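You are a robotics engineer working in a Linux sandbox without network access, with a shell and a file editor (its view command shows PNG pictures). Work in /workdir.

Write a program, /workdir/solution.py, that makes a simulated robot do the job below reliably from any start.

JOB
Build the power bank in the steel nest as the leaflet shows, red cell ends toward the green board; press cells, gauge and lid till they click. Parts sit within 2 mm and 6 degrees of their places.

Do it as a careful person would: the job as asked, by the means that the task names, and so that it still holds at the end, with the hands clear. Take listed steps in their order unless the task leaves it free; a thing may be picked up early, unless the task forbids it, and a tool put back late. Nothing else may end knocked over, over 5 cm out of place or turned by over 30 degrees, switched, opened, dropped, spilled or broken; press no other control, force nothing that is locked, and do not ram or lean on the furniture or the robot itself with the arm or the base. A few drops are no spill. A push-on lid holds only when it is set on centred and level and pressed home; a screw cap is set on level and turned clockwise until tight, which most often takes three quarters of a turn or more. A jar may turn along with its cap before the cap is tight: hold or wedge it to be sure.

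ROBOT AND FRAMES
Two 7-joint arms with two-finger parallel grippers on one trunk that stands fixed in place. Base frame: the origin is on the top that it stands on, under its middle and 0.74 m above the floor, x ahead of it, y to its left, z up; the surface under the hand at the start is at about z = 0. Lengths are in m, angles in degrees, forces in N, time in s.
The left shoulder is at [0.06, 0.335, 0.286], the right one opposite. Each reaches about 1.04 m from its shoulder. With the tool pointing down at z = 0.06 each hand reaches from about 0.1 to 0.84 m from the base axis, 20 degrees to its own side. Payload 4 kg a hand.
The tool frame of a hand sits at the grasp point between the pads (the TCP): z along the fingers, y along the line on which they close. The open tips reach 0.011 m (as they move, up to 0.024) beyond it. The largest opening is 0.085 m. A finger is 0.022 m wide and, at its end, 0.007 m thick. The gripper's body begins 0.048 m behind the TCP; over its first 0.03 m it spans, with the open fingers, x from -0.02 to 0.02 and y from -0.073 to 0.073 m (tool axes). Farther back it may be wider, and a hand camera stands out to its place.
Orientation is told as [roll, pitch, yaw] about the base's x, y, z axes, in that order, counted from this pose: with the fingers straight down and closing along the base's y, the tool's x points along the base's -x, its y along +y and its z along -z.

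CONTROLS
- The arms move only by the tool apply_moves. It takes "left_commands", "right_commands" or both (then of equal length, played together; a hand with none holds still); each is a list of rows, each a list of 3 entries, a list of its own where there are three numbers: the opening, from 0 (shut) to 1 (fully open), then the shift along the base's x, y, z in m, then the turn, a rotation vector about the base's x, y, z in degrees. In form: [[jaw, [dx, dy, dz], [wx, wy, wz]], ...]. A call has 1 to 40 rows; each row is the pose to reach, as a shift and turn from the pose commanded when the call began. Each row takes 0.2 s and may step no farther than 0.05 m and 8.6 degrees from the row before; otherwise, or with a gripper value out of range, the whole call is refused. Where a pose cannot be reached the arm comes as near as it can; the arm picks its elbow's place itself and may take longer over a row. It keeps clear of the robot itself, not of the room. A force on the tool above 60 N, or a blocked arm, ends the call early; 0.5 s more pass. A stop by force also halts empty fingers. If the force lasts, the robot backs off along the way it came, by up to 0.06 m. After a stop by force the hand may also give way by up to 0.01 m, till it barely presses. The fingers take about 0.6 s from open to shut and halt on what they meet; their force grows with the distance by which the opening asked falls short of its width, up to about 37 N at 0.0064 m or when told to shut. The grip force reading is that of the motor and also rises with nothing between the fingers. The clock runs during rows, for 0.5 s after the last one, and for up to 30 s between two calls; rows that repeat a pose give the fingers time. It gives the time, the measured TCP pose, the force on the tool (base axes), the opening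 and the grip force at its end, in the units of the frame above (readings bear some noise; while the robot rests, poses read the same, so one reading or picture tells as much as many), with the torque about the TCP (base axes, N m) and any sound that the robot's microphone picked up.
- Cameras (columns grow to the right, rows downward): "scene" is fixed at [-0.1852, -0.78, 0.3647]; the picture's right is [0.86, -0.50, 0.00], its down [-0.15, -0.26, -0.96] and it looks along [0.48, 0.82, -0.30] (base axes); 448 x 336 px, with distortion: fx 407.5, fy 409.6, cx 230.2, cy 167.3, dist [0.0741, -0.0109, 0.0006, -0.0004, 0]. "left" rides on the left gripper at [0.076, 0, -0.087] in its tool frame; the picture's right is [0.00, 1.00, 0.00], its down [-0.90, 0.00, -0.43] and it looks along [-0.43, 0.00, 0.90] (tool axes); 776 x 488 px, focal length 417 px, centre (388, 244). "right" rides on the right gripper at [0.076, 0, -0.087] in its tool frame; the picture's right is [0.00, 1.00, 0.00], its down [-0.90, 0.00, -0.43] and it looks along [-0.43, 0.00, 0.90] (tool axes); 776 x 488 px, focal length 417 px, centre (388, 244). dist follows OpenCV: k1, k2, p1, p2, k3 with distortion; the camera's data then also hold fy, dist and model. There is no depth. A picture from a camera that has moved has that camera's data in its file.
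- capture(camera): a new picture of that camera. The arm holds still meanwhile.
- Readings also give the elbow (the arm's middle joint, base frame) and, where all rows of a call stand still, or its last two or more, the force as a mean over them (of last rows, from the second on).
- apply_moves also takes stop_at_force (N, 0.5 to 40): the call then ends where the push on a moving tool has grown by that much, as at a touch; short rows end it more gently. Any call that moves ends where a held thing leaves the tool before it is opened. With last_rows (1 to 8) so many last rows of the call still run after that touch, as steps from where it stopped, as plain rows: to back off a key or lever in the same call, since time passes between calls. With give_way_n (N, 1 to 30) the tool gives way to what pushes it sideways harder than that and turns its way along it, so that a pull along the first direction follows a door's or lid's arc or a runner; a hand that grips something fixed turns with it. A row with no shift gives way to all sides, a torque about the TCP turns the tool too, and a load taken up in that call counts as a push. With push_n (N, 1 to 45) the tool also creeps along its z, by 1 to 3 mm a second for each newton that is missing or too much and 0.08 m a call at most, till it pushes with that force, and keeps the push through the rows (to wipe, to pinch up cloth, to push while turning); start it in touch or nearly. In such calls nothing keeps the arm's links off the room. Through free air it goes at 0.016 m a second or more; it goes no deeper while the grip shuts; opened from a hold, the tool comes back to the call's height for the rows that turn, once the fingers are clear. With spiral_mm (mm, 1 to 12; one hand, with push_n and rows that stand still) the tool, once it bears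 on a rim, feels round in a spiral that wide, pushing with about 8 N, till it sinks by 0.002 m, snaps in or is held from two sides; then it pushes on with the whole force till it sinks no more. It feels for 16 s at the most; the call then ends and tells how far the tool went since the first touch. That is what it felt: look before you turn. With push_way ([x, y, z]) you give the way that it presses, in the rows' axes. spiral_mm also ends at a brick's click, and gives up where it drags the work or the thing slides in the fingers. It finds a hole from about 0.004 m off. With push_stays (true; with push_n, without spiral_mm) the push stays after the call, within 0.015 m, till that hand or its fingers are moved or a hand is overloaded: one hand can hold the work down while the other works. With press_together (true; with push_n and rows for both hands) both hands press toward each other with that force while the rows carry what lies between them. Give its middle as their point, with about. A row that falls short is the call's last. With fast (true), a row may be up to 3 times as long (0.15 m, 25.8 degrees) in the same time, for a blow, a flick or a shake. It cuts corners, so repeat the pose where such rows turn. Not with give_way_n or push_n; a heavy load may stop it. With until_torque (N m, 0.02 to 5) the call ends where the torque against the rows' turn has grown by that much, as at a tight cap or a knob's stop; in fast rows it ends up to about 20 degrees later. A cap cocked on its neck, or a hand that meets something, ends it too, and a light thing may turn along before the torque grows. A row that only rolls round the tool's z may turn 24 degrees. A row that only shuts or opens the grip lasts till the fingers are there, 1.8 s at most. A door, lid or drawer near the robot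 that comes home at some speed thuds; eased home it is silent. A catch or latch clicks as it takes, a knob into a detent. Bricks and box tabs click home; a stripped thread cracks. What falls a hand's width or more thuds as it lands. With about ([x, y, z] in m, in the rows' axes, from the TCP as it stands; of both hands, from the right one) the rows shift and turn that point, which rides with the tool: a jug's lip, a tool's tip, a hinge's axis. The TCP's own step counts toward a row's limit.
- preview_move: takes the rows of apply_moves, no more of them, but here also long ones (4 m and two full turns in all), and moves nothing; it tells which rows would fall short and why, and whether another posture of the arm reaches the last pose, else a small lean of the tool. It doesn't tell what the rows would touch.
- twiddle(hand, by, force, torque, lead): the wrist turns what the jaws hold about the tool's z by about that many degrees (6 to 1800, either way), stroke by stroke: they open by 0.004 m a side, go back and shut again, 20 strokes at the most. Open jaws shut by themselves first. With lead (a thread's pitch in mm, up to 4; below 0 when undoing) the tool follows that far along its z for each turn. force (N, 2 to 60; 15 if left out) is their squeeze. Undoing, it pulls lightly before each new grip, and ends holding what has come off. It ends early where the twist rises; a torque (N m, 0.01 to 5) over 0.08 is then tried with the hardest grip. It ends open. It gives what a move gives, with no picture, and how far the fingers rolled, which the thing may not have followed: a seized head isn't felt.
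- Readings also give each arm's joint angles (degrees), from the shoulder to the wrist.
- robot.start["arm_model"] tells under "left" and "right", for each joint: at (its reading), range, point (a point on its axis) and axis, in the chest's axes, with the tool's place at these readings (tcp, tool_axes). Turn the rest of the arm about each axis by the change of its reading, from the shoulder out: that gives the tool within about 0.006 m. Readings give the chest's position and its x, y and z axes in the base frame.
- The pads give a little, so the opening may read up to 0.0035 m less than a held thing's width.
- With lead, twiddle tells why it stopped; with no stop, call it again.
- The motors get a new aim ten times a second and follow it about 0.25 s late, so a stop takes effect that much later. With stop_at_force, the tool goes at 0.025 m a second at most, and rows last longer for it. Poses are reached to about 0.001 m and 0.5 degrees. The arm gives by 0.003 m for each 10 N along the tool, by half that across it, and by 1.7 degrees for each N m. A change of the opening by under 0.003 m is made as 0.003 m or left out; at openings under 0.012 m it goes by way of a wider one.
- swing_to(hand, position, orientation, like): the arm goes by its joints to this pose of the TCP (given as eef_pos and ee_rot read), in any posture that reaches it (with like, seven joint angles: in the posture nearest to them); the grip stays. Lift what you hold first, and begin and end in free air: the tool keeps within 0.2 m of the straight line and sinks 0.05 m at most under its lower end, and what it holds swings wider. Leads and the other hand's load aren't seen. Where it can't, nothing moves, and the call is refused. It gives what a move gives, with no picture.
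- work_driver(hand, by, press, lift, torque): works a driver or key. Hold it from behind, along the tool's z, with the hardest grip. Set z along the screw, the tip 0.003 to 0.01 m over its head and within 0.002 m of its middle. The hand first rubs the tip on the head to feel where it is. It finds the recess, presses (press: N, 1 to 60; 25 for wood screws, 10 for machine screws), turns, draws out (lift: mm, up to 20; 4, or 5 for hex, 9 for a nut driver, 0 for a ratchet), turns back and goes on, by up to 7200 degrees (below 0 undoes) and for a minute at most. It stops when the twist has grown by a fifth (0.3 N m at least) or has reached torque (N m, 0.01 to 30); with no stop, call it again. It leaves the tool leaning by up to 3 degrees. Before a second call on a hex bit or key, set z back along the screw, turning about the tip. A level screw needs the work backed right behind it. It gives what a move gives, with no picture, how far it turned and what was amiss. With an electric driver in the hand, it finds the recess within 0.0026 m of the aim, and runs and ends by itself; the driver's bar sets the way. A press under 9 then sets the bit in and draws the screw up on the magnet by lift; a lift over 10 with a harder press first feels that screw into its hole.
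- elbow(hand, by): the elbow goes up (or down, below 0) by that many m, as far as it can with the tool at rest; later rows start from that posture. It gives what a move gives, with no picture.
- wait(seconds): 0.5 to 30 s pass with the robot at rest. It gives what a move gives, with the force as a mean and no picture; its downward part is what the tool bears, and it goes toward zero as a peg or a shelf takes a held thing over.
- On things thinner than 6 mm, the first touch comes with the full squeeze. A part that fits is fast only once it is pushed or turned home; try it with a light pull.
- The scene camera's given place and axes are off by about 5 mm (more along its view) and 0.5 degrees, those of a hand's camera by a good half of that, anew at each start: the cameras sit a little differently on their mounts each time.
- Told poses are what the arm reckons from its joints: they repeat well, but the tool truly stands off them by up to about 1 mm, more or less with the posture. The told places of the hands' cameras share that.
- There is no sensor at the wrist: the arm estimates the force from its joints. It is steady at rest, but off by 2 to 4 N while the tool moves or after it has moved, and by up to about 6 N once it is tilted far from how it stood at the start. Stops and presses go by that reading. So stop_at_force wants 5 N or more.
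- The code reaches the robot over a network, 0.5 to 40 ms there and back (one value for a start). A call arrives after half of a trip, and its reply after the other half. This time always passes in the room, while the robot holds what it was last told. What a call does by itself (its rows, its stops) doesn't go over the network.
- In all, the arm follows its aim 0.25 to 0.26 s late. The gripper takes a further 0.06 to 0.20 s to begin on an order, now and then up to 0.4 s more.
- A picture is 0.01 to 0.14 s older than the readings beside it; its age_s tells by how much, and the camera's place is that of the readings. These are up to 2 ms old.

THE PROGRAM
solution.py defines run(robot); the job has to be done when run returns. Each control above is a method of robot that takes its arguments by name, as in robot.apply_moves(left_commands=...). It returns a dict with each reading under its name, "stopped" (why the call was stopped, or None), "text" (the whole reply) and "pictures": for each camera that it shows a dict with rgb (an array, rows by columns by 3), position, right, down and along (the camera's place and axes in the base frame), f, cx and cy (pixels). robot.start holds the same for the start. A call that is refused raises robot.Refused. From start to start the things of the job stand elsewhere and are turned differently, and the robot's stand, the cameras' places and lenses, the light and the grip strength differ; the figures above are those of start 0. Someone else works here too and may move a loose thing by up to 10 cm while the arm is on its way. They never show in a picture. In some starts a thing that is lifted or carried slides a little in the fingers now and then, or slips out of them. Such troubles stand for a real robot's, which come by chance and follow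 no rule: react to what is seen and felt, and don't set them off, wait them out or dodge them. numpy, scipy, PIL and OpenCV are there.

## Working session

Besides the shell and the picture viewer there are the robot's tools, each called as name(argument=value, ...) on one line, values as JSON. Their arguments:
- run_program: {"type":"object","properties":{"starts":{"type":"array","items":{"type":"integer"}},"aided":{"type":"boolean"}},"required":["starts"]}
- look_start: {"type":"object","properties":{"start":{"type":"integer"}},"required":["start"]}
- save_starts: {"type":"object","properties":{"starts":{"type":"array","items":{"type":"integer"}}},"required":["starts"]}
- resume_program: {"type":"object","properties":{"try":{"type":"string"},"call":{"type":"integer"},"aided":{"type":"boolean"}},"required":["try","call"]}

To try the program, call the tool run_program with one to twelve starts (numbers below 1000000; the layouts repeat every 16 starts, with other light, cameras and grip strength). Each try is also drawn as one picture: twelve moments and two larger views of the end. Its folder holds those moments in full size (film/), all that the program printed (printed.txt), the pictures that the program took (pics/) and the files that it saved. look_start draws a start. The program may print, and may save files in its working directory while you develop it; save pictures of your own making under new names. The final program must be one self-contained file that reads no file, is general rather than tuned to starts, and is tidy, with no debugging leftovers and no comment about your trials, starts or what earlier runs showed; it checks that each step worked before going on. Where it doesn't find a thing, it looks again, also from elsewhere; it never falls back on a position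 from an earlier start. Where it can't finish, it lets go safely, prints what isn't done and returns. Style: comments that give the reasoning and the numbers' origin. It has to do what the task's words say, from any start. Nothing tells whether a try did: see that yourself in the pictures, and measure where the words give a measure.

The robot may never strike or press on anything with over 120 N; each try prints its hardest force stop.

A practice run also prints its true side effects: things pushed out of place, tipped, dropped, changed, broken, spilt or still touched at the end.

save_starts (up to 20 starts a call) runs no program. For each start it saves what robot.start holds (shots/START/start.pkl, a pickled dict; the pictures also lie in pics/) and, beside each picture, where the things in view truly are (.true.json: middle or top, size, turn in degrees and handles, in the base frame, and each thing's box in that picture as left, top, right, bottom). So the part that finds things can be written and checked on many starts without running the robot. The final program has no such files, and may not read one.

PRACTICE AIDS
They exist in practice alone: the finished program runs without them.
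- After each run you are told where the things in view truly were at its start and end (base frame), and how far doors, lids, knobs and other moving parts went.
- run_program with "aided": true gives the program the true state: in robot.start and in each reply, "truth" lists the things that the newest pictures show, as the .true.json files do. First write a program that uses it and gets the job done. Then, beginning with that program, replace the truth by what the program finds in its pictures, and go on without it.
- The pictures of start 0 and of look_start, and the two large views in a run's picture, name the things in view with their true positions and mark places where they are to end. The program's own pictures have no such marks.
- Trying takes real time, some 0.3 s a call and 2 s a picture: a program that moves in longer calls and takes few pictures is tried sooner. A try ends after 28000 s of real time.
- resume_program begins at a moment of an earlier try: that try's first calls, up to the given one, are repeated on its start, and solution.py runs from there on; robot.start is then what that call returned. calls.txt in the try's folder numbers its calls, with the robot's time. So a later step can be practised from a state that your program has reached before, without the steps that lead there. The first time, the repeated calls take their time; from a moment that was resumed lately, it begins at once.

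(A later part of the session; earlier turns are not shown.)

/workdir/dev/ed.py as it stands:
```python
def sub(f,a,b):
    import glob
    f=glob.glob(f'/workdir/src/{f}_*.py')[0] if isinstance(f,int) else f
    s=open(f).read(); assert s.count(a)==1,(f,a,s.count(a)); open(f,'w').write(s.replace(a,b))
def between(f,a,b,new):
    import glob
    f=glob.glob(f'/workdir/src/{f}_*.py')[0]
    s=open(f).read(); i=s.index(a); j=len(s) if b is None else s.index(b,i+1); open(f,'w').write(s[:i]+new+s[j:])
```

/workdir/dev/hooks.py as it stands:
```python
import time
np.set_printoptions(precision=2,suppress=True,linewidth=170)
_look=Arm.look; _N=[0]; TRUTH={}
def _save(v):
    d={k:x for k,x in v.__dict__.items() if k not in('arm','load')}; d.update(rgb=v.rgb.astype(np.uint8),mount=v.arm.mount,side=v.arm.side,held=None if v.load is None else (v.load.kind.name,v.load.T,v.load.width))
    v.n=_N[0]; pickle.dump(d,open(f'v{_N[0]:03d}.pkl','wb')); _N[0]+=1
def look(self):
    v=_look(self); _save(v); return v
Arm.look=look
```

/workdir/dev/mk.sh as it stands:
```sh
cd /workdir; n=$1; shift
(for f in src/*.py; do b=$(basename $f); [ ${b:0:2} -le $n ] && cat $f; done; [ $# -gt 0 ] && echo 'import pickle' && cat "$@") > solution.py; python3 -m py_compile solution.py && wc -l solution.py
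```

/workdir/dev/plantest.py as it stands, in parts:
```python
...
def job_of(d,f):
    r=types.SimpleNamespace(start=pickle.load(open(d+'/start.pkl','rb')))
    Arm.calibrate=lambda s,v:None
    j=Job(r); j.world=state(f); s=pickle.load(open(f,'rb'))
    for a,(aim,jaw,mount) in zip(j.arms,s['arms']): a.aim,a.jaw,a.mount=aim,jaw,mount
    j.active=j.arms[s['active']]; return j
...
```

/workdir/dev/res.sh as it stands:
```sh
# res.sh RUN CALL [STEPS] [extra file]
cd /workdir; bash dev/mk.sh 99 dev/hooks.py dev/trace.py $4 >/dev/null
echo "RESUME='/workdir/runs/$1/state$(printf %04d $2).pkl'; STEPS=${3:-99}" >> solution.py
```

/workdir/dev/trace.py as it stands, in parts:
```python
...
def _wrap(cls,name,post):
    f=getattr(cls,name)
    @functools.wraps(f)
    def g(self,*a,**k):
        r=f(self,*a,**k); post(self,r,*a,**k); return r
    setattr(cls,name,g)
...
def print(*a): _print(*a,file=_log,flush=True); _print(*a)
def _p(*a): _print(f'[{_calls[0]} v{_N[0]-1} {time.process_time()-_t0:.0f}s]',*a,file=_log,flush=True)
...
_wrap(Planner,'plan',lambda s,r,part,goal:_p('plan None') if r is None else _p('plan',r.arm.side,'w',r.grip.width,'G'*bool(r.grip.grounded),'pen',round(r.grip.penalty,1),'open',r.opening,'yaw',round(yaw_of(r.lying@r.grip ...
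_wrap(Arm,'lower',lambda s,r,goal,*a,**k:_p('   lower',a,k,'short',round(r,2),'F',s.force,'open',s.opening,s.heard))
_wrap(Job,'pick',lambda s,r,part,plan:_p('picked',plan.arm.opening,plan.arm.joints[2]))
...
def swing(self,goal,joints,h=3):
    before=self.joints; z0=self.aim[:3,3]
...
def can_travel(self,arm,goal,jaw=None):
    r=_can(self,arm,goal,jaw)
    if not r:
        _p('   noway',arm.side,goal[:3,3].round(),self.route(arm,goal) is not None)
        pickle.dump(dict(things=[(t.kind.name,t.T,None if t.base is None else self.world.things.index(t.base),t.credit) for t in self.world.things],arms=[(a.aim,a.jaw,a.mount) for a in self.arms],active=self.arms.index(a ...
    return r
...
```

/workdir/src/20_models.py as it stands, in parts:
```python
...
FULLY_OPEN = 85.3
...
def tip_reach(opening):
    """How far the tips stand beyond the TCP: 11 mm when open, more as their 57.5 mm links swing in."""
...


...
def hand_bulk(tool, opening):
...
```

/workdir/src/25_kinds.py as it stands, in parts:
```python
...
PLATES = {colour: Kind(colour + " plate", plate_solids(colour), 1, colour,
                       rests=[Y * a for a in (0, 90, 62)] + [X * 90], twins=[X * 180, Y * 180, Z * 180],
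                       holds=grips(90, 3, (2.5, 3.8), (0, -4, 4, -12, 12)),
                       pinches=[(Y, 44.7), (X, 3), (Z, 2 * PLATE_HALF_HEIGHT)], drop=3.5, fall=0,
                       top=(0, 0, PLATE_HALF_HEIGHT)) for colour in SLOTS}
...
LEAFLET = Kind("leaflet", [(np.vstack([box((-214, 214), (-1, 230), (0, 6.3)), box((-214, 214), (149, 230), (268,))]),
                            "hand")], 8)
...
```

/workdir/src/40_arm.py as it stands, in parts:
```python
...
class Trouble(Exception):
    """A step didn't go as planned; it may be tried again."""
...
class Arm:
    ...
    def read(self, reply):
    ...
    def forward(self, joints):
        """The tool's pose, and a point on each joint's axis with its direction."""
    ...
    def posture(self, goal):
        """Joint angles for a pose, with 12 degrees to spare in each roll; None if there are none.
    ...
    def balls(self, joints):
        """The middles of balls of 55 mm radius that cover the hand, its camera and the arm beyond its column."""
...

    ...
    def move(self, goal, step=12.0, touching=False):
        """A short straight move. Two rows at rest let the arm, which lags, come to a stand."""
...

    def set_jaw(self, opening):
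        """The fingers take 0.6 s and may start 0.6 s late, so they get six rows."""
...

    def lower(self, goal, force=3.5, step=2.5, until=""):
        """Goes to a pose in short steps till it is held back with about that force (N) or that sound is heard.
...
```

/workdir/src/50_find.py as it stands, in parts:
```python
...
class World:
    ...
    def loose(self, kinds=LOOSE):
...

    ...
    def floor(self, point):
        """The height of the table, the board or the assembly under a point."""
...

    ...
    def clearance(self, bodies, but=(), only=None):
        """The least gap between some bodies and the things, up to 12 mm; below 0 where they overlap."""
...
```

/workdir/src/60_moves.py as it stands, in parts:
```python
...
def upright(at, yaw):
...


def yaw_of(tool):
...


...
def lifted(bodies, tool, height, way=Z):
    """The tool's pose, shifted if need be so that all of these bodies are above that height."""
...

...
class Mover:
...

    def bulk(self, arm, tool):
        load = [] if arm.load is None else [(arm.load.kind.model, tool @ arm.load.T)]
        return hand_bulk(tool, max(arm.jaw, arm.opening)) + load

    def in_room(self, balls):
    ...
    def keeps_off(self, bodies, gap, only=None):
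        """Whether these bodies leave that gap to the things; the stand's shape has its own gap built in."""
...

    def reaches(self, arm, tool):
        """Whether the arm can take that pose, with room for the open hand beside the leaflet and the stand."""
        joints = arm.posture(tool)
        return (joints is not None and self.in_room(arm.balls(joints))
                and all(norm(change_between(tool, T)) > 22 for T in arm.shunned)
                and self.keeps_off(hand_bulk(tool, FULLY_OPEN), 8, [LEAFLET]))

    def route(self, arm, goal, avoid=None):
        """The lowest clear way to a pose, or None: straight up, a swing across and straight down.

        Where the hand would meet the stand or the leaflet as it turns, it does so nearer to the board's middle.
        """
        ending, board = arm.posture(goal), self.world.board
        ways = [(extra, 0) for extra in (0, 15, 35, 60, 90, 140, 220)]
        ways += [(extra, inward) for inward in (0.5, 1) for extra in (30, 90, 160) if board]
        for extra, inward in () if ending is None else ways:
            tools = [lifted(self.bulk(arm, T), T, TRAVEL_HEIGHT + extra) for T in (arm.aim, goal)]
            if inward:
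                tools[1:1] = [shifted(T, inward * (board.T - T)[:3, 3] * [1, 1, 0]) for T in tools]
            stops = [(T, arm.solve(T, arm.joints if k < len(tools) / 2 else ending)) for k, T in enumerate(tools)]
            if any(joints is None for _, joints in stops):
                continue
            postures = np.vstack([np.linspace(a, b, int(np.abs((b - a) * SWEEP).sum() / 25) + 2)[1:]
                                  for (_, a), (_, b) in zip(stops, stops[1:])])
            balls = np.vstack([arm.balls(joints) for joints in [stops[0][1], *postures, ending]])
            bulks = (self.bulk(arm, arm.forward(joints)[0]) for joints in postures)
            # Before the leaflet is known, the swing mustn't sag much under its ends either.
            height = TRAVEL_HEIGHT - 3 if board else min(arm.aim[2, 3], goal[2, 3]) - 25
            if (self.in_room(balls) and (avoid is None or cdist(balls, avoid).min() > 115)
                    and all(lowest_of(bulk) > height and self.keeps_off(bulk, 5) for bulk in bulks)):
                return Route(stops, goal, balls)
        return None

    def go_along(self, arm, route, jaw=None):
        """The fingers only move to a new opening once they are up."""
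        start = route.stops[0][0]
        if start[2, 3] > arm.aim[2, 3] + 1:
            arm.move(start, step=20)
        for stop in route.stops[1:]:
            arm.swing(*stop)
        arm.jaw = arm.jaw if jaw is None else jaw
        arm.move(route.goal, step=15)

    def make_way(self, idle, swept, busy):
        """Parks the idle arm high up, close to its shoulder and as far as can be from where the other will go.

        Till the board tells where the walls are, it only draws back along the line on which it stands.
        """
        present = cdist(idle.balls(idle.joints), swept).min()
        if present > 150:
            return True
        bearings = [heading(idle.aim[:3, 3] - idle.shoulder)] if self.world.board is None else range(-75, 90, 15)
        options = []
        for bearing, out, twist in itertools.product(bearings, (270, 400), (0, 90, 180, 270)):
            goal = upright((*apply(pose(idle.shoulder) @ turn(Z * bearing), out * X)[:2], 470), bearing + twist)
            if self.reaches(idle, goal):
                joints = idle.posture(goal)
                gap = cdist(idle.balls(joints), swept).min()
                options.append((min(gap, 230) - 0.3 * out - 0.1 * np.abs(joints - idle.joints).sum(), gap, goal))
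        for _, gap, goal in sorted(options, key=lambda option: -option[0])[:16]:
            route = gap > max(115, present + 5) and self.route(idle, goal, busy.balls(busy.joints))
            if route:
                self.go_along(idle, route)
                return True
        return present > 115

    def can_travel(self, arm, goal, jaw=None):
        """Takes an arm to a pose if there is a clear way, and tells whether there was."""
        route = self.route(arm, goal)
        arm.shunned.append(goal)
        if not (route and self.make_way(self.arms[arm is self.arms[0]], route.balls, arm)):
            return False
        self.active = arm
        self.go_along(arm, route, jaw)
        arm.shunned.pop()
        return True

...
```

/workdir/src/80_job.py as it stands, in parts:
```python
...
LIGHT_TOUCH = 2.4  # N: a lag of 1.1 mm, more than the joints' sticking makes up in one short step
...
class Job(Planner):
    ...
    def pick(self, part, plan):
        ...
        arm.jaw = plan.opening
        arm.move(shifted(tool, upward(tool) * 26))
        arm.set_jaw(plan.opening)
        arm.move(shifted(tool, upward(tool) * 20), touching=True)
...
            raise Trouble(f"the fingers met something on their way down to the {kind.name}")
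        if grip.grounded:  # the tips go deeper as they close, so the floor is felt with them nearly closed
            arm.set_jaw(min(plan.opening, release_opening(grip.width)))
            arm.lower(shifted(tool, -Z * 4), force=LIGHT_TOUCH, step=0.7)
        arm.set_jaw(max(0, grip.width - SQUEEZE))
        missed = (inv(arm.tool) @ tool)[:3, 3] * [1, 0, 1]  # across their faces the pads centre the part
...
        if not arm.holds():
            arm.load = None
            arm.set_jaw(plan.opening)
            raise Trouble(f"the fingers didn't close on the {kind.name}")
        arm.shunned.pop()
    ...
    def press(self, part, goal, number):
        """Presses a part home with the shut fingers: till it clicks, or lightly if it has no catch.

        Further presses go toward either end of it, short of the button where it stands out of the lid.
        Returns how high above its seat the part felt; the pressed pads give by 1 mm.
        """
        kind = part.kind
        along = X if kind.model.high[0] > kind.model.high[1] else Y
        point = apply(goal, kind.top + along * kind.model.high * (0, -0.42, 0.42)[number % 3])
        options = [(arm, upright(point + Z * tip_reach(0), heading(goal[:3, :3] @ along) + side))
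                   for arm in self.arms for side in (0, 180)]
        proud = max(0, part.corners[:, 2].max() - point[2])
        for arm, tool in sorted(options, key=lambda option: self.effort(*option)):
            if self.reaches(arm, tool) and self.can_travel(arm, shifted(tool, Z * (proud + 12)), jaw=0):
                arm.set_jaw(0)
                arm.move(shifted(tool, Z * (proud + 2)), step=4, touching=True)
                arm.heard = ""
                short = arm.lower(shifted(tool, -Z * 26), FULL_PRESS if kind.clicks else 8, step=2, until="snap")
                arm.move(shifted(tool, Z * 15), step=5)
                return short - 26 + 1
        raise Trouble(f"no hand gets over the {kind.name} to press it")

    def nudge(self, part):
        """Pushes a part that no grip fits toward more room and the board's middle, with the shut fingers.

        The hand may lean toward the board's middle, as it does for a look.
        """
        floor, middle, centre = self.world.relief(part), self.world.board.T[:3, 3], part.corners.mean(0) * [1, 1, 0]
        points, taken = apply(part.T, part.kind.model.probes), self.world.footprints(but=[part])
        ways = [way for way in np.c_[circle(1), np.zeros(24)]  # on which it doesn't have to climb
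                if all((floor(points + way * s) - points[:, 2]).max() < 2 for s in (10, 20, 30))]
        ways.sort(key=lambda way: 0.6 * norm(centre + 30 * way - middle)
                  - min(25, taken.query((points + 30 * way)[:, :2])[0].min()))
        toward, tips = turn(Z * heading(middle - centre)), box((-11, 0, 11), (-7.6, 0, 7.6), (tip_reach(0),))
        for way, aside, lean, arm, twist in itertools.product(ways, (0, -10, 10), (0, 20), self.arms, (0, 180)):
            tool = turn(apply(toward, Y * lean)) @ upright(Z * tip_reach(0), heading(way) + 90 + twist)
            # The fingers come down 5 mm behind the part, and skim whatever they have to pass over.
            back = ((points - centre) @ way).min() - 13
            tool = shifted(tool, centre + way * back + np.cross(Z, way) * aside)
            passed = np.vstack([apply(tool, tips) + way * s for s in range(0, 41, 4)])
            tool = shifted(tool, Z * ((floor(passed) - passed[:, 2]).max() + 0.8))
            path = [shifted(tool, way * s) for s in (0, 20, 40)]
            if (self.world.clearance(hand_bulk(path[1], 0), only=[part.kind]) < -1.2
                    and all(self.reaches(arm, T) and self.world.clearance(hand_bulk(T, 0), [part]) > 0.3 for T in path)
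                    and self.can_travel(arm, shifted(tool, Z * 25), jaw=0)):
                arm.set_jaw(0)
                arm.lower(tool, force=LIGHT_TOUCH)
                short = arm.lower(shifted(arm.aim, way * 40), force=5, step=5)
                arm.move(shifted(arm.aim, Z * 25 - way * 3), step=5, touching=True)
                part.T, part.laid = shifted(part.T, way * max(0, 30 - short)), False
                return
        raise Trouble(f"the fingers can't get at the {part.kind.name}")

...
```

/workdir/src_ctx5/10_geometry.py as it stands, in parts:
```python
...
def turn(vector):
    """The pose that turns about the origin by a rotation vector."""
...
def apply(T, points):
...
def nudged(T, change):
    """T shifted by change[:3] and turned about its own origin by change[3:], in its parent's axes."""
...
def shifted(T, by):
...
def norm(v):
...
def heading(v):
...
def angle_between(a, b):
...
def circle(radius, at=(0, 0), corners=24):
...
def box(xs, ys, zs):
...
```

```bash
cd /workdir; cat > /tmp/e8.py <<'EOF'
exec(open('/workdir/dev/ed.py').read())
sub(60,'''    def reaches(self, arm, tool):
        """Whether the arm can take that pose, with room for the open hand beside the leaflet and the stand."""''','''    def reaches(self, arm, tool, opening=FULLY_OPEN):
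        """Whether the arm can take that pose, with room for the hand beside the leaflet and the stand."""''')
sub(60,"self.keeps_off(hand_bulk(tool, FULLY_OPEN), 8, [LEAFLET]))","self.keeps_off(hand_bulk(tool, opening), 8, [LEAFLET]))")
between(80,'        toward, tips = turn','        raise Trouble(f"the fingers can','''        toward, tips = turn(Z * heading(middle - centre)), box((-11, 0, 11), (-7.6, 0, 7.6), (tip_reach(0),))
        for aside, way, lean, twist in itertools.product((0, -10, 10), ways, (0, 20, 35), range(0, 360, 45)):
            tool = turn(apply(toward, Y * lean)) @ upright(Z * tip_reach(0), heading(way) + 90 + twist)
            # The fingers come down 5 mm behind the part, and skim whatever they have to pass over.
            back = ((points - centre) @ way).min() - (apply(tool, tips) @ way).max() - 5 - lean / 5
            tool = shifted(tool, centre + way * back + np.cross(Z, way) * aside)
            passed = np.vstack([apply(tool, tips) + way * s for s in range(0, 46, 3)])
            path = [shifted(tool, Z * ((floor(passed) - passed[:, 2]).max() + 0.8) + way * s) for s in (0, 25, 45)]
            if self.world.clearance(hand_bulk(path[1], 0), only=[part.kind]) > -1.2 or any(
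                    self.world.clearance(hand_bulk(T, 0), [part] if T is not path[0] else []) < 0.3 for T in path):
                continue
            for arm in self.arms:
                if all(self.reaches(arm, T, 0) for T in path) and self.can_travel(arm, shifted(path[0], Z * 25), 0):
                    arm.lower(path[0], force=LIGHT_TOUCH)
                    short = arm.lower(shifted(arm.aim, way * 45), force=5, step=5)
                    arm.move(shifted(arm.aim, Z * 25 - way * 3), step=5, touching=True)
                    part.T, part.laid = shifted(part.T, way * max(0, 25 - short)), False
                    return
''')
# fingers that are to be narrower get so before the swing
sub(60,'''    def bulk(self, arm, tool):
        load = [] if arm.load is None else [(arm.load.kind.model, tool @ arm.load.T)]
        return hand_bulk(tool, max(arm.jaw, arm.opening)) + load
''','''    def bulk(self, arm, tool, jaw=None):
        load = [] if arm.load is None else [(arm.load.kind.model, tool @ arm.load.T)]
        return hand_bulk(tool, max(arm.jaw, arm.opening) if jaw is None else jaw) + load
''')
sub(60,"def route(self, arm, goal, avoid=None):","def route(self, arm, goal, jaw=None, avoid=None):")
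sub(60,"tools = [lifted(self.bulk(arm, T), T,","tools = [lifted(self.bulk(arm, T, jaw), T,")
sub(60,"bulks = (self.bulk(arm, arm.forward(joints)[0]) for","bulks = (self.bulk(arm, arm.forward(joints)[0], jaw) for")
sub(60,"self.route(idle, goal, busy.balls(busy.joints))","self.route(idle, goal, avoid=busy.balls(busy.joints))")
sub(60,"        route = self.route(arm, goal)\n","        route = self.route(arm, goal, jaw)\n")
sub(60,'''        """The fingers only move to a new opening once they are up."""''','''        """The fingers only move to a new opening once they are up, and close before the swing."""''')
sub(60,'''        for stop in route.stops[1:]:''','''        if jaw is not None and jaw < arm.jaw:
            arm.set_jaw(jaw)
        for stop in route.stops[1:]:''')
sub(80,'''jaw=0):
                arm.set_jaw(0)
''','''jaw=0):
''')
sub(80,"arm.lower(shifted(tool, -Z * 4), force=LIGHT_TOUCH, step=0.7)","arm.lower(shifted(tool, -Z * 5), force=5, step=1)")
sub('dev/trace.py',"self.route(arm,goal) is not None)","self.route(arm,goal,jaw) is not None)")
sub('dev/trace.py',"_wrap(Arm,'lower',lambda s,r,goal,*a,**k:_p('   lower',a,k,'short',round(r,2),'F',s.force,'open',s.opening,s.heard))","""LAGS=[]
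_wrap(Arm,'move',lambda s,r,*a,**k:LAGS.append((s.tool-s.aim)[2,3]) if k.get('step')==1.3 else None)
def _lowered(s,r,goal,*a,**k):
    _p('   lower',a,k,'short',round(r,2),*(['lags',np.round(LAGS,1)] if k.get('step',9)<=1 else []),'F',s.force,s.heard); LAGS.clear()
_wrap(Arm,'lower',_lowered)""")
EOF
python3 /tmp/e8.py; bash dev/mk.sh 99; cat > /tmp/t.py <<'EOF'
exec(open('/workdir/dev/plantest.py').read())
d='runs/035_start25'; K=PLATES['red']; f=sorted(glob.glob(d+'/state*'))[-1]
T0=pickle.load(open('/tmp/T25.pkl','rb')); rng=np.random.default_rng(1)
class Done(Exception): pass
def can(self,arm,goal,jaw=None):
    if self.route(arm,goal,jaw) is None: return False
    raise Done(f'{arm.side} {goal[:3,3].round()} tilt {angle_between(goal[:3,2],-Z):.0f} yaw {yaw_of(goal):.0f}')
Job.can_travel=can
for k in range(6):
    j=job_of(d,f); part=j.world.loose([K])[0]; part.T=nudged(T0,np.r_[rng.normal(size=3)*[2,2,.4],0,0,rng.normal()*3]*(k>0))
    for a in j.arms: a.joints=a.posture(a.aim); a.opening=a.jaw
    t=time.time()
    try: j.nudge(part)
    except (Done,Trouble) as e: print(part.T[:3,3].round(1),e,round(time.time()-t,1))
EOF
export OMP_NUM_THREADS=1; python3 /tmp/t.py
```

```text
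1871 solution.py
[ 156.3 -292.5    6.3] the fingers can't get at the red plate 0.1
[ 158.1 -291.7    6.1] the fingers can't get at the red plate 0.1
[ 157.  -292.     6.3] the fingers can't get at the red plate 0.1
[ 154.8 -292.9    6.1] the fingers can't get at the red plate 0.1
[ 156.4 -293.1    6. ] the fingers can't get at the red plate 0.1
[ 156.3 -293.1    6.8] the fingers can't get at the red plate 0.1
```

```bash
cd /workdir; cat > /tmp/e9.py <<'EOF'
exec(open('/workdir/dev/ed.py').read())
between(80,'        ways = [way for way in np.c_','        toward, tips = turn','''
        def price(way):
            climb = max((floor(points + way * s) - points[:, 2]).max() for s in (10, 20, 30))
            room = taken.query((points + 30 * way)[:, :2])[0].min()
            return 10 * max(2, climb) + 0.6 * norm(centre + 30 * way - middle) - min(25, room)

        ways = sorted(np.c_[circle(1), np.zeros(24)], key=price)[:12]
''')
sub(80,"itertools.product((0, -10, 10), ways, (0, 20, 35), range(0, 360, 45))","itertools.product(ways, (0, -10, 10), (0, 20, 35), range(0, 360, 45))")
sub(80,"for aside, way, lean, twist","for way, aside, lean, twist")
EOF
python3 /tmp/e9.py; export OMP_NUM_THREADS=1; python3 /tmp/t.py
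```

```text
[ 156.3 -292.5    6.3] left [ 181. -324.   62.] tilt 20 yaw -30 0.2
[ 158.1 -291.7    6.1] left [ 156. -316.   55.] tilt 35 yaw -175 0.5
[ 157.  -292.     6.3] left [ 182. -323.   62.] tilt 20 yaw -30 0.2
[ 154.8 -292.9    6.1] left [ 160. -319.   55.] tilt 20 yaw -178 0.2
[ 156.4 -293.1    6. ] left [ 154. -318.   55.] tilt 35 yaw -175 0.5
[ 156.3 -293.1    6.8] left [ 181. -324.   62.] tilt 20 yaw -30 0.3
```

```bash
cd /workdir; wc -l src/*.py; cat dev/mk.sh; cat dev/lg.sh; cat dev/res.sh; cat dev/ed.py
```

```text
  175 src/10_geometry.py
  138 src/20_models.py
  132 src/25_kinds.py
  170 src/30_fit.py
  222 src/40_arm.py
  342 src/50_find.py
  205 src/60_moves.py
  175 src/70_plan.py
  315 src/80_job.py
 1874 total
cd /workdir; n=$1; shift
(for f in src/*.py; do b=$(basename $f); [ ${b:0:2} -le $n ] && cat $f; done; [ $# -gt 0 ] && echo 'import pickle' && cat "$@") > solution.py; python3 -m py_compile solution.py && wc -l solution.py
# lg.sh RUN from to n [pattern]
grep -E "${5:-lower|picked|^[a-zA-Z]|plan |seen|noway|half|!! [rp]|=====|DONE}" /workdir/runs/$1/log.txt | awk "/$2/,/$3/" | sed -E 's/ +/ /g; s/0000000000+[0-9]//g; s/99999999+[0-9]//; s/; the commanded.*//; s/ [0-9]+s\]/]/; s/\(\) //; s/.force.: /f/; s/.step.: /s/; s/in nest \[[^]]*\] \[[^]]*\]//; s/ open [0-9.]+ $//' | cut -c1-125 | head -${4:-30}
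# res.sh RUN CALL [STEPS] [extra file]
cd /workdir; bash dev/mk.sh 99 dev/hooks.py dev/trace.py $4 >/dev/null
echo "RESUME='/workdir/runs/$1/state$(printf %04d $2).pkl'; STEPS=${3:-99}" >> solution.py
def sub(f,a,b):
    import glob
    f=glob.glob(f'/workdir/src/{f}_*.py')[0] if isinstance(f,int) else f
    s=open(f).read(); assert s.count(a)==1,(f,a,s.count(a)); open(f,'w').write(s.replace(a,b))
def between(f,a,b,new):
    import glob
    f=glob.glob(f'/workdir/src/{f}_*.py')[0]
    s=open(f).read(); i=s.index(a); j=len(s) if b is None else s.index(b,i+1); open(f,'w').write(s[:i]+new+s[j:])
```

```bash
cd /workdir; cat src/80_job.py
```

```text
# ------------------------------------------------------------------- the job

ATTEMPTS = 24  # for each part; one that goes well takes three: to fit, to press and to check it
LIGHT_TOUCH = 2.4  # N: a lag of 1.1 mm, more than the joints' sticking makes up in one short step
FULL_PRESS = 49.0  # N; a catch takes up to 45 N, and calls are stopped at 60 N
# Where a part that stopped short of its seat is tried next: about the play that it has there, in mm.
FEEL_ROUND = [(0, 0), (0, 0), (0.7, 0), (-0.7, 0), (0, 0.7), (0, -0.7)]


class Job(Planner):
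    def __init__(self, robot):
        super().__init__(robot)
        self.last_seen = None  # where to begin a search

    def find(self, kind, goal):
        """A loose part of this kind: one that lies at the goal already, or else the likeliest."""
        views = itertools.chain(self.survey(self.last_seen), self.survey())
        while not self.world.loose([kind]):
            view = next(views, None)
            if view is None:
                raise DeadEnd(f"no {kind.name} is to be seen")
            self.world.notice(view, kind)
        return max(self.world.loose([kind]), key=lambda t: t.credit + (norm((t.T - goal)[:3, 3]) < 8))

    def inspect(self, part):
        """Measures a part and what is round it in two close pictures, taken 90 mm apart."""
        self.last_seen = part.T[:3, 3]
        views = self.look_at(part.T[:3, 3], 145 + part.kind.model.high.max(), asides=(-45, 45))
        if not views:
            self.world.things.remove(part)
            raise Trouble(f"no camera gets near the {part.kind.name}")
        if norm((part.T - self.world.nest.T)[:3, 3]) < 100:
            self.check_assembly(views)
        self.world.review(views, part)

    def check_assembly(self, views):
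        if not self.world.refit_assembly(views):
            board = self.world.board.T
            views = [view for x in (-70, 70) for view in
                     self.look_at(apply(board, (x, 0, 0)), 330, heading(board[:3, 0]))]
            self.world.find_nest(views)
            raise Trouble("the nest isn't where it was")

    def pick(self, part, plan):
        arm, grip, kind = plan.arm, plan.grip, part.kind
        tool = plan.lying @ grip.tool
        self.travel(arm, shifted(tool, upward(tool) * 38), FULLY_OPEN)
        # A last look from this very posture takes out its errors, and shows if the part has just been moved.
        fit = self.world.measure([arm.look()], kind, plan.lying, (1, 1, 0.25, 0.5, 0.5, 0.7), [part], reach=10)
        if fit.share < SEEN or norm(fit.x[:3]) > 3:
            raise Trouble(f"the {kind.name} has moved")
        part.T, tool = fit.T, fit.T @ grip.tool
        arm.shunned.append(arm.aim)
        arm.jaw = plan.opening
        arm.move(shifted(tool, upward(tool) * 26))
        arm.set_jaw(plan.opening)
        arm.move(shifted(tool, upward(tool) * 20), touching=True)
        if arm.lower(shifted(tool, Z * 2.5 * grip.grounded), force=5, step=5) > 1.6:
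            raise Trouble(f"the fingers met something on their way down to the {kind.name}")
        if grip.grounded:  # the tips go deeper as they close, so the floor is felt with them nearly closed
            arm.set_jaw(min(plan.opening, release_opening(grip.width)))
            arm.lower(shifted(tool, -Z * 5), force=5, step=1)
        arm.set_jaw(max(0, grip.width - SQUEEZE))
        missed = (inv(arm.tool) @ tool)[:3, 3] * [1, 0, 1]  # across their faces the pads centre the part
        arm.load = Load(kind, shifted(inv(grip.tool), missed), grip.width, plan.rest)
        if not arm.holds():
            arm.load = None
            arm.set_jaw(plan.opening)
            raise Trouble(f"the fingers didn't close on the {kind.name}")
        arm.shunned.pop()
        self.world.things.remove(part)
        arm.heard = ""
        arm.move(shifted(arm.aim, Z * 25), step=5)

    def refit_load(self, view):
        """Measures how the part sits in the fingers; False if that can't be told well enough to fit it.

        The pads fix it across their faces. Along them it is either where it was or has plainly slid.
        """
        arm, load = view.arm, view.load
        if not arm.holds():
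            raise Trouble(f"the {load.kind.name} has slipped out")
        kept, slid = [self.world.measure([view], load.kind, view.tool @ load.T, spread, [load], reach, view.tool)
                      for spread, reach in (((0.4, 0.1, 0.3, 0.4, 0.6, 0.3), 8), ((2.5, 0.15, 4, 0.8, 5, 0.5), 30))]
        pixels = [project(view, apply(inv(view.camera) @ fit.T, load.kind.model.corners)) for fit in (kept, slid)]
        fit = slid if slid.share > kept.share + 0.05 and norm(pixels[0] - pixels[1]).mean() > 3 else kept
        if fit.share > 0.25:
            load.T = inv(view.tool) @ fit.T
        # One picture can't tell how far a small part has slid along the line of sight.
        return fit.share > 0.25 and (fit is kept or fit.doubt[:3].max() < 0.4)

    def let_go(self, arm, goal):
        """Opens just wide enough, draws the fingers off and enters the part where it should now be."""
        load, arm.load = arm.load, None
        part = self.world.add(load.kind, goal)
        part.laid, part.credit = True, 1.0
        arm.set_jaw(release_opening(load.width))
        arm.move(shifted(arm.aim, upward(arm.aim) * 22), step=5)

    def put_down(self, goal=None):
        """Sets the load down on the bare board, by touch."""
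        arm = self.active
        if goal is None:
            goal = self.free_place(arm, arm.load, np.eye(4) if arm.load.rest is None else arm.load.rest, arm.tool)
            if goal is None:
                raise Trouble(f"there is no room to put the {arm.load.kind.name} down")
        fall = max(0, overhang(arm.load.kind, goal, inv(arm.load.T), arm.load.width))
        self.travel(arm, shifted(goal, Z * (fall + 18)) @ inv(arm.load.T))
        self.refit_load(arm.look())
        tool = shifted(goal, Z * fall) @ inv(arm.load.T)
        arm.move(shifted(tool, Z * 14))
        arm.lower(shifted(tool, Z * 2), force=3, step=4)
        arm.lower(shifted(tool, -Z * 5), force=LIGHT_TOUCH, step=0.7)
        self.let_go(arm, goal)

    def insert(self, base, seat, miss):
        """Holds the load over its seat, lines the two up in one picture, lowers it and lets it go."""
        arm, load = self.active, self.active.load
        top = max(thing.corners[:, 2].max() for thing in self.world.assembly())
        rise = top + 4 - apply(base.T @ seat, load.kind.model.corners)[:, 2].min()
        # The shell and the lid would hide the nest, and its glare their outline, so they wait beside it.
        aside = 75 * np.sign(apply(inv(base.T), arm.aim[:3, 3])[1]) * (load.kind in (SHELL, LID))
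        for looks in range(4):
            hover = shifted(base.T @ pose(aside * Y) @ seat, Z * rise) @ inv(load.T)
            change = np.abs(change_between(arm.aim, hover)).max()
            if looks and change < 1.5:
                break
            if change < 20:
                arm.move(hover, step=5)
            elif not self.can_travel(arm, hover):
                return self.put_down()
            view = arm.look()
            if not self.refit_load(view):
                return self.put_down()
            self.check_assembly([view])
        goal = base.T @ seat
        height = self.release_height(load, goal)
        if height is None:
            return self.put_down()
        tool = goal @ pose((*FEEL_ROUND[miss % len(FEEL_ROUND)], 0)) @ inv(load.T)
        arm.move(shifted(tool, Z * rise))
        arm.move(shifted(tool, Z * (rise - 2)))
        height += arm.lower(shifted(tool, Z * height), force=4 if miss == 0 else 8)
        if height > load.kind.drop + 0.7:
            arm.move(shifted(tool, Z * rise), step=4)
            raise Trouble(f"the {load.kind.name} stopped {height:.1f} mm above its seat")
        self.let_go(arm, goal)

    def press(self, part, goal, number):
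        """Presses a part home with the shut fingers: till it clicks, or lightly if it has no catch.

        Further presses go toward either end of it, short of the button where it stands out of the lid.
        Returns how high above its seat the part felt; the pressed pads give by 1 mm.
        """
        kind = part.kind
        along = X if kind.model.high[0] > kind.model.high[1] else Y
        point = apply(goal, kind.top + along * kind.model.high * (0, -0.42, 0.42)[number % 3])
        options = [(arm, upright(point + Z * tip_reach(0), heading(goal[:3, :3] @ along) + side))
                   for arm in self.arms for side in (0, 180)]
        proud = max(0, part.corners[:, 2].max() - point[2])
        for arm, tool in sorted(options, key=lambda option: self.effort(*option)):
            if self.reaches(arm, tool) and self.can_travel(arm, shifted(tool, Z * (proud + 12)), jaw=0):
                arm.move(shifted(tool, Z * (proud + 2)), step=4, touching=True)
                arm.heard = ""
                short = arm.lower(shifted(tool, -Z * 26), FULL_PRESS if kind.clicks else 8, step=2, until="snap")
                arm.move(shifted(tool, Z * 15), step=5)
                return short - 26 + 1
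        raise Trouble(f"no hand gets over the {kind.name} to press it")

    def nudge(self, part):
        """Pushes a part that no grip fits toward more room and the board's middle, with the shut fingers.

        The hand may lean toward the board's middle, as it does for a look.
        """
        floor, middle, centre = self.world.relief(part), self.world.board.T[:3, 3], part.corners.mean(0) * [1, 1, 0]
        points, taken = apply(part.T, part.kind.model.probes), self.world.footprints(but=[part])

        def price(way):
            climb = max((floor(points + way * s) - points[:, 2]).max() for s in (10, 20, 30))
            room = taken.query((points + 30 * way)[:, :2])[0].min()
            return 10 * max(2, climb) + 0.6 * norm(centre + 30 * way - middle) - min(25, room)

        ways = sorted(np.c_[circle(1), np.zeros(24)], key=price)[:12]
        toward, tips = turn(Z * heading(middle - centre)), box((-11, 0, 11), (-7.6, 0, 7.6), (tip_reach(0),))
        for way, aside, lean, twist in itertools.product(ways, (0, -10, 10), (0, 20, 35), range(0, 360, 45)):
            tool = turn(apply(toward, Y * lean)) @ upright(Z * tip_reach(0), heading(way) + 90 + twist)
            # The fingers come down 5 mm behind the part, and skim whatever they have to pass over.
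            back = ((points - centre) @ way).min() - (apply(tool, tips) @ way).max() - 5 - lean / 5
            tool = shifted(tool, centre + way * back + np.cross(Z, way) * aside)
            passed = np.vstack([apply(tool, tips) + way * s for s in range(0, 46, 3)])
            path = [shifted(tool, Z * ((floor(passed) - passed[:, 2]).max() + 0.8) + way * s) for s in (0, 25, 45)]
            if self.world.clearance(hand_bulk(path[1], 0), only=[part.kind]) > -1.2 or any(
                    self.world.clearance(hand_bulk(T, 0), [part] if T is not path[0] else []) < 0.3 for T in path):
                continue
            for arm in self.arms:
                if all(self.reaches(arm, T, 0) for T in path) and self.can_travel(arm, shifted(path[0], Z * 25), 0):
                    arm.lower(path[0], force=LIGHT_TOUCH)
                    short = arm.lower(shifted(arm.aim, way * 45), force=5, step=5)
                    arm.move(shifted(arm.aim, Z * 25 - way * 3), step=5, touching=True)
                    part.T, part.laid = shifted(part.T, way * max(0, 25 - short)), False
                    return
        raise Trouble(f"the fingers can't get at the {part.kind.name}")

    def install(self, kind, base, seat):
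        """Gets one part into its seat. Each round starts from what is seen, so it also mends what went wrong."""
        misses, felt, clicked = 0, [], False
        for _ in range(ATTEMPTS):
            try:
                if self.active.load is None:
                    part = self.find(kind, base.T @ seat)
                    self.inspect(part)
                    goal = base.T @ seat
                    off, angle = (inv(goal) @ part.T)[:3, 3], kind.difference(part.T, goal)[1]
                    close = norm(off[:2]) < 2.5 and abs(off[2]) < 8 and angle < 12
                    # The job allows 2 mm and 6 degrees; the rest is kept for the errors of measure.
                    home = norm(off[:2]) < 1.5 and abs(off[2]) < 1.2 and angle < 4.5
                    home |= close and min(felt, default=9) < 1.0 and (clicked or norm(off[:2]) < 2 and angle < 6)
                    # A catch that has taken in silence can only be told by its yielding no more.
                    if home and (clicked or len(felt) >= 3 or not kind.clicks):
                        part.base, part.seat, part.T = base, seat, goal
                        return part
                    if close and kind.top is not None and len(felt) < (6 if clicked else 3):
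                        felt.append(self.press(part, goal, len(felt)))
                        clicked |= "snap" in self.active.heard
                        continue
                    if close and clicked:
                        break
                    part.credit = 0.5  # if this one can't be had, another cell may
                    plan = self.plan(part, goal)
                    if plan is None:
                        self.forgive()
                        self.nudge(part)
                        continue
                    self.pick(part, plan)
                    misses, felt, clicked = 0, [], False
                    if plan.stage is not None:
                        self.put_down(plan.stage)
                        continue
                if self.active.load.rest is not None or misses >= len(FEEL_ROUND):
                    self.put_down()
                    continue
                misses += 1
                self.insert(base, seat, misses - 1)
                clicked = "snap" in self.active.heard
            except Trouble as trouble:
                print(f"{kind.name}: {trouble}")
                arm = self.active
                if arm.load is not None and not arm.holds():
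                    arm.load, self.last_seen = None, arm.tool[:3, 3]
        raise DeadEnd(f"the {kind.name} couldn't be fitted")

    def steps(self):
        """The leaflet's order: (kind, the kind that it is fitted to, its pose there)."""
        yield SHELL, NEST, pose(Z * 8)
        for colour, x in SLOTS.items():
            yield PLATES[colour], SHELL, pose((x, 0, FLOOR + PLATE_HALF_HEIGHT))
        for ends, y in itertools.product((("black", "yellow"), ("yellow", "red")), (LANE, -LANE)):
            yield CELL, SHELL, pose((np.mean([SLOTS[end] for end in ends]), y, FLOOR + CELL_RADIUS - 0.2))
        yield CHARGER, SHELL, pose((74, 0, 11.7))
        yield GAUGE, CHARGER, pose((*SOCKET_AT, 1.6))
        yield BUTTON, CHARGER, pose((*RING_AT, 1.6 + BUTTON_HALF_HEIGHT))
        yield LID, SHELL, pose(Z * RIM)

    def look_round(self):
        """Finds the board, the nest and the leaflet, and the parts that six pictures of the board show."""
        for _ in range(3):
            try:
                self.find_workplace()
                views = list(itertools.islice(self.survey(), 6))
                self.world.refit_board(views)
                for view in views:
                    self.world.notice(view)
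                return
            except Trouble as trouble:
                print(f"looking round: {trouble}")
                self.world = World()
        raise DeadEnd("the workplace wasn't found")

    def build(self):
        self.look_round()
        fitted = {NEST: self.world.nest}
        for kind, base, seat in self.steps():
            self.last_seen = None
            self.forgive()
            fitted[kind] = self.install(kind, fitted[base], seat)

    def set_down_here(self):
        """Lowers the load till it rests on whatever is under it, and lets it go."""
        arm = self.active
        arm.lower(shifted(arm.aim, -Z * (lowest_of(self.bulk(arm, arm.aim)) + 5)), force=3)
        self.let_go(arm, arm.tool @ arm.load.T)

    def stand_clear(self):
        """Puts down what is still held and lifts the hand off the work."""
        arm = self.active
        for release in (self.put_down, self.put_down, self.set_down_here):
            try:
                if arm.holds():
                    release()
                return arm.move(shifted(arm.aim, Z * max(0, 160 - arm.aim[2, 3])), step=25)
            except Trouble as trouble:
                print(f"standing clear: {trouble}")


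def run(robot):
    job = Job(robot)
    try:
        job.build()
        print("The power bank is built.")
    except (Trouble, DeadEnd) as trouble:
        left = [kind.name for kind, _, _ in job.steps()][sum(t.base is not None for t in job.world.things):]
        print(f"Stopped because {trouble}. Not fitted: {', '.join(left)}.")
    job.stand_clear()
```

```bash
cd /workdir; bash dev/mk.sh 99 dev/hooks.py dev/trace.py
```

```text
1999 solution.py
```

run_program(starts=[25,41,45], aided=true)

```text
start 25: the program ran to its end; ended at 770 s after 518 calls; force stops 0; side effects: none; picture: runs/036_start25/film.png
truly, at the start (base frame, m): power bank shell middle [0.431, -0.078, 0.016], turned -90.0 degrees; black contact plate middle [0.382, -0.008, 0.017], turned 18.0 degrees; yellow contact plate middle [0.383, -0.277, 0.017], turned 102.0 degrees; red contact plate middle [0.158, -0.293, 0.007], turned -23.0 degrees; charger board middle [0.258, -0.229, 0.02], turned 0.0 degrees; round cell middle [0.304, 0.142, 0.017], turned -169.0 degrees; round cell middle [0.389, 0.149, 0.017], turned -94.0 degrees; round cell middle [0.394, 0.046, 0.017], turned 3.0 degrees; round cell middle [0.195, 0.178, 0.017], turned 168.0 degrees; charge gauge middle [0.288, -0.299, 0.02], turned -90.0 degrees; power bank lid middle [0.161, -0.066, 0.013], turned 107.0 degrees; power bank leaflet middle [0.577, -0.084, 0.133], turned -89.0 degrees; assembly nest middle [0.305, -0.064, 0.015], turned -90.0 degrees; battery job board middle [0.313, -0.064, 0.008], turned -90.0 degrees
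truly, at the end (base frame, m): power bank shell middle [0.307, 0.106, 0.032], turned 87.0 degrees; black contact plate middle [0.393, -0.066, 0.017], turned 30.0 degrees; yellow contact plate middle [0.383, -0.277, 0.017], turned 102.0 degrees; red contact plate middle [0.157, -0.293, 0.007], turned -24.0 degrees; charger board middle [0.258, -0.229, 0.02], turned 0.0 degrees; push button middle [0.329, -0.332, 0.014], turned 141.0 degrees; round cell middle [0.304, 0.142, 0.017], turned -169.0 degrees; round cell middle [0.389, 0.149, 0.017], turned -93.0 degrees; round cell middle [0.394, 0.046, 0.017], turned 3.0 degrees; round cell middle [0.195, 0.178, 0.017], turned 168.0 degrees; charge gauge middle [0.288, -0.299, 0.02], turned -90.0 degrees; power bank lid middle [0.161, -0.066, 0.013], turned 107.0 degrees; assembly nest middle [0.305, -0.064, 0.015], turned -90.0 degrees; battery job board middle [0.313, -0.064, 0.008], turned -90.0 degrees; power bank leaflet middle [0.577, -0.084, 0.133], turned -89.0 degrees
black plate: the nest isn't where it was
black plate: the nest isn't where it was
black plate: the nest isn't where it was
black plate: the nest isn't where it was
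black plate: the nest isn't where it was
black plate: the nest isn't where it was
black plate: the nest isn't where it was
black plate: the nest isn't where it was
black plate: the nest isn't where it was
black plate: the nest isn't where it was
black plate: the nest isn't where it was
black plate: the nest isn't where it was
black plate: the nest isn't where it was
black plate: the nest isn't where it was
black plate: the nest isn't where it was
Stopped because the black plate couldn't be fitted. Not fitted: black plate, yellow plate, red plate, cell, cell, cell, cell, charger board, gauge, button, lid.

start 41: the program ran to its end; ended at 1557 s after 938 calls; force stops 0; side effects: none; picture: runs/036_start41/film.png
truly, at the start (base frame, m): power bank shell middle [0.431, -0.078, 0.016], turned -90.0 degrees; black contact plate middle [0.382, -0.008, 0.017], turned 18.0 degrees; yellow contact plate middle [0.383, -0.277, 0.017], turned 102.0 degrees; red contact plate middle [0.158, -0.293, 0.007], turned -23.0 degrees; charger board middle [0.258, -0.229, 0.02], turned 0.0 degrees; push button middle [0.329, -0.332, 0.014], turned 141.0 degrees; round cell middle [0.304, 0.142, 0.017], turned -169.0 degrees; round cell middle [0.389, 0.149, 0.017], turned -94.0 degrees; round cell middle [0.394, 0.046, 0.017], turned 3.0 degrees; round cell middle [0.195, 0.178, 0.017], turned 168.0 degrees; charge gauge middle [0.288, -0.299, 0.02], turned -90.0 degrees; power bank lid middle [0.161, -0.066, 0.013], turned 107.0 degrees; power bank leaflet middle [0.577, -0.084, 0.133], turned -89.0 degrees; assembly nest middle [0.305, -0.064, 0.015], turned -90.0 degrees; battery job board middle [0.313, -0.064, 0.008], turned -90.0 degrees
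truly, at the end (base frame, m): power bank shell middle [0.306, -0.065, 0.024], turned -90.0 degrees; charger board middle [0.305, -0.139, 0.032], turned -90.0 degrees; push button middle [0.318, -0.131, 0.035], turned 16.0 degrees; charge gauge middle [0.298, -0.131, 0.033], turned -90.0 degrees; power bank lid middle [0.306, -0.065, 0.033], turned -90.0 degrees; assembly nest middle [0.305, -0.064, 0.015], turned -90.0 degrees; battery job board middle [0.313, -0.064, 0.008], turned -90.0 degrees; power bank leaflet middle [0.577, -0.084, 0.133], turned -89.0 degrees
red plate: the fingers can't get at the red plate
The power bank is built.

start 45: the program ran to its end; ended at 1290 s after 759 calls; force stops 0; side effects: none; picture: runs/036_start45/film.png
truly, at the start (base frame, m): power bank shell middle [0.411, -0.064, 0.016], turned -90.0 degrees; black contact plate middle [0.464, -0.284, 0.009], turned 3.0 degrees; yellow contact plate middle [0.418, -0.23, 0.017], turned 115.0 degrees; red contact plate middle [0.41, -0.352, 0.006], turned 144.0 degrees; charger board middle [0.258, -0.229, 0.02], turned 0.0 degrees; push button middle [0.206, -0.348, 0.006], turned 24.0 degrees; round cell middle [0.434, 0.102, 0.017], turned 49.0 degrees; round cell middle [0.345, 0.139, 0.017], turned 11.0 degrees; round cell middle [0.289, 0.131, 0.017], turned 90.0 degrees; round cell middle [0.403, 0.218, 0.015], turned 103.0 degrees; charge gauge middle [0.288, -0.299, 0.02], turned -90.0 degrees; power bank lid middle [0.156, 0.08, 0.012], turned 106.0 degrees; power bank leaflet middle [0.58, -0.064, 0.133], turned -90.0 degrees; assembly nest middle [0.305, -0.064, 0.015], turned -90.0 degrees; battery job board middle [0.313, -0.064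, 0.008], turned -90.0 degrees
truly, at the end (base frame, m): power bank shell middle [0.306, -0.064, 0.024], turned -90.0 degrees; charger board middle [0.305, -0.138, 0.032], turned -90.0 degrees; push button middle [0.318, -0.131, 0.035], turned 99.0 degrees; charge gauge middle [0.298, -0.131, 0.033], turned -92.0 degrees; power bank lid middle [0.306, -0.064, 0.033], turned -90.0 degrees; assembly nest middle [0.305, -0.064, 0.015], turned -90.0 degrees; battery job board middle [0.313, -0.064, 0.008], turned -90.0 degrees; power bank leaflet middle [0.58, -0.064, 0.133], turned -90.0 degrees
red plate: the right arm has no clear way
gauge: the gauge isn't where it was
The power bank is built.
```

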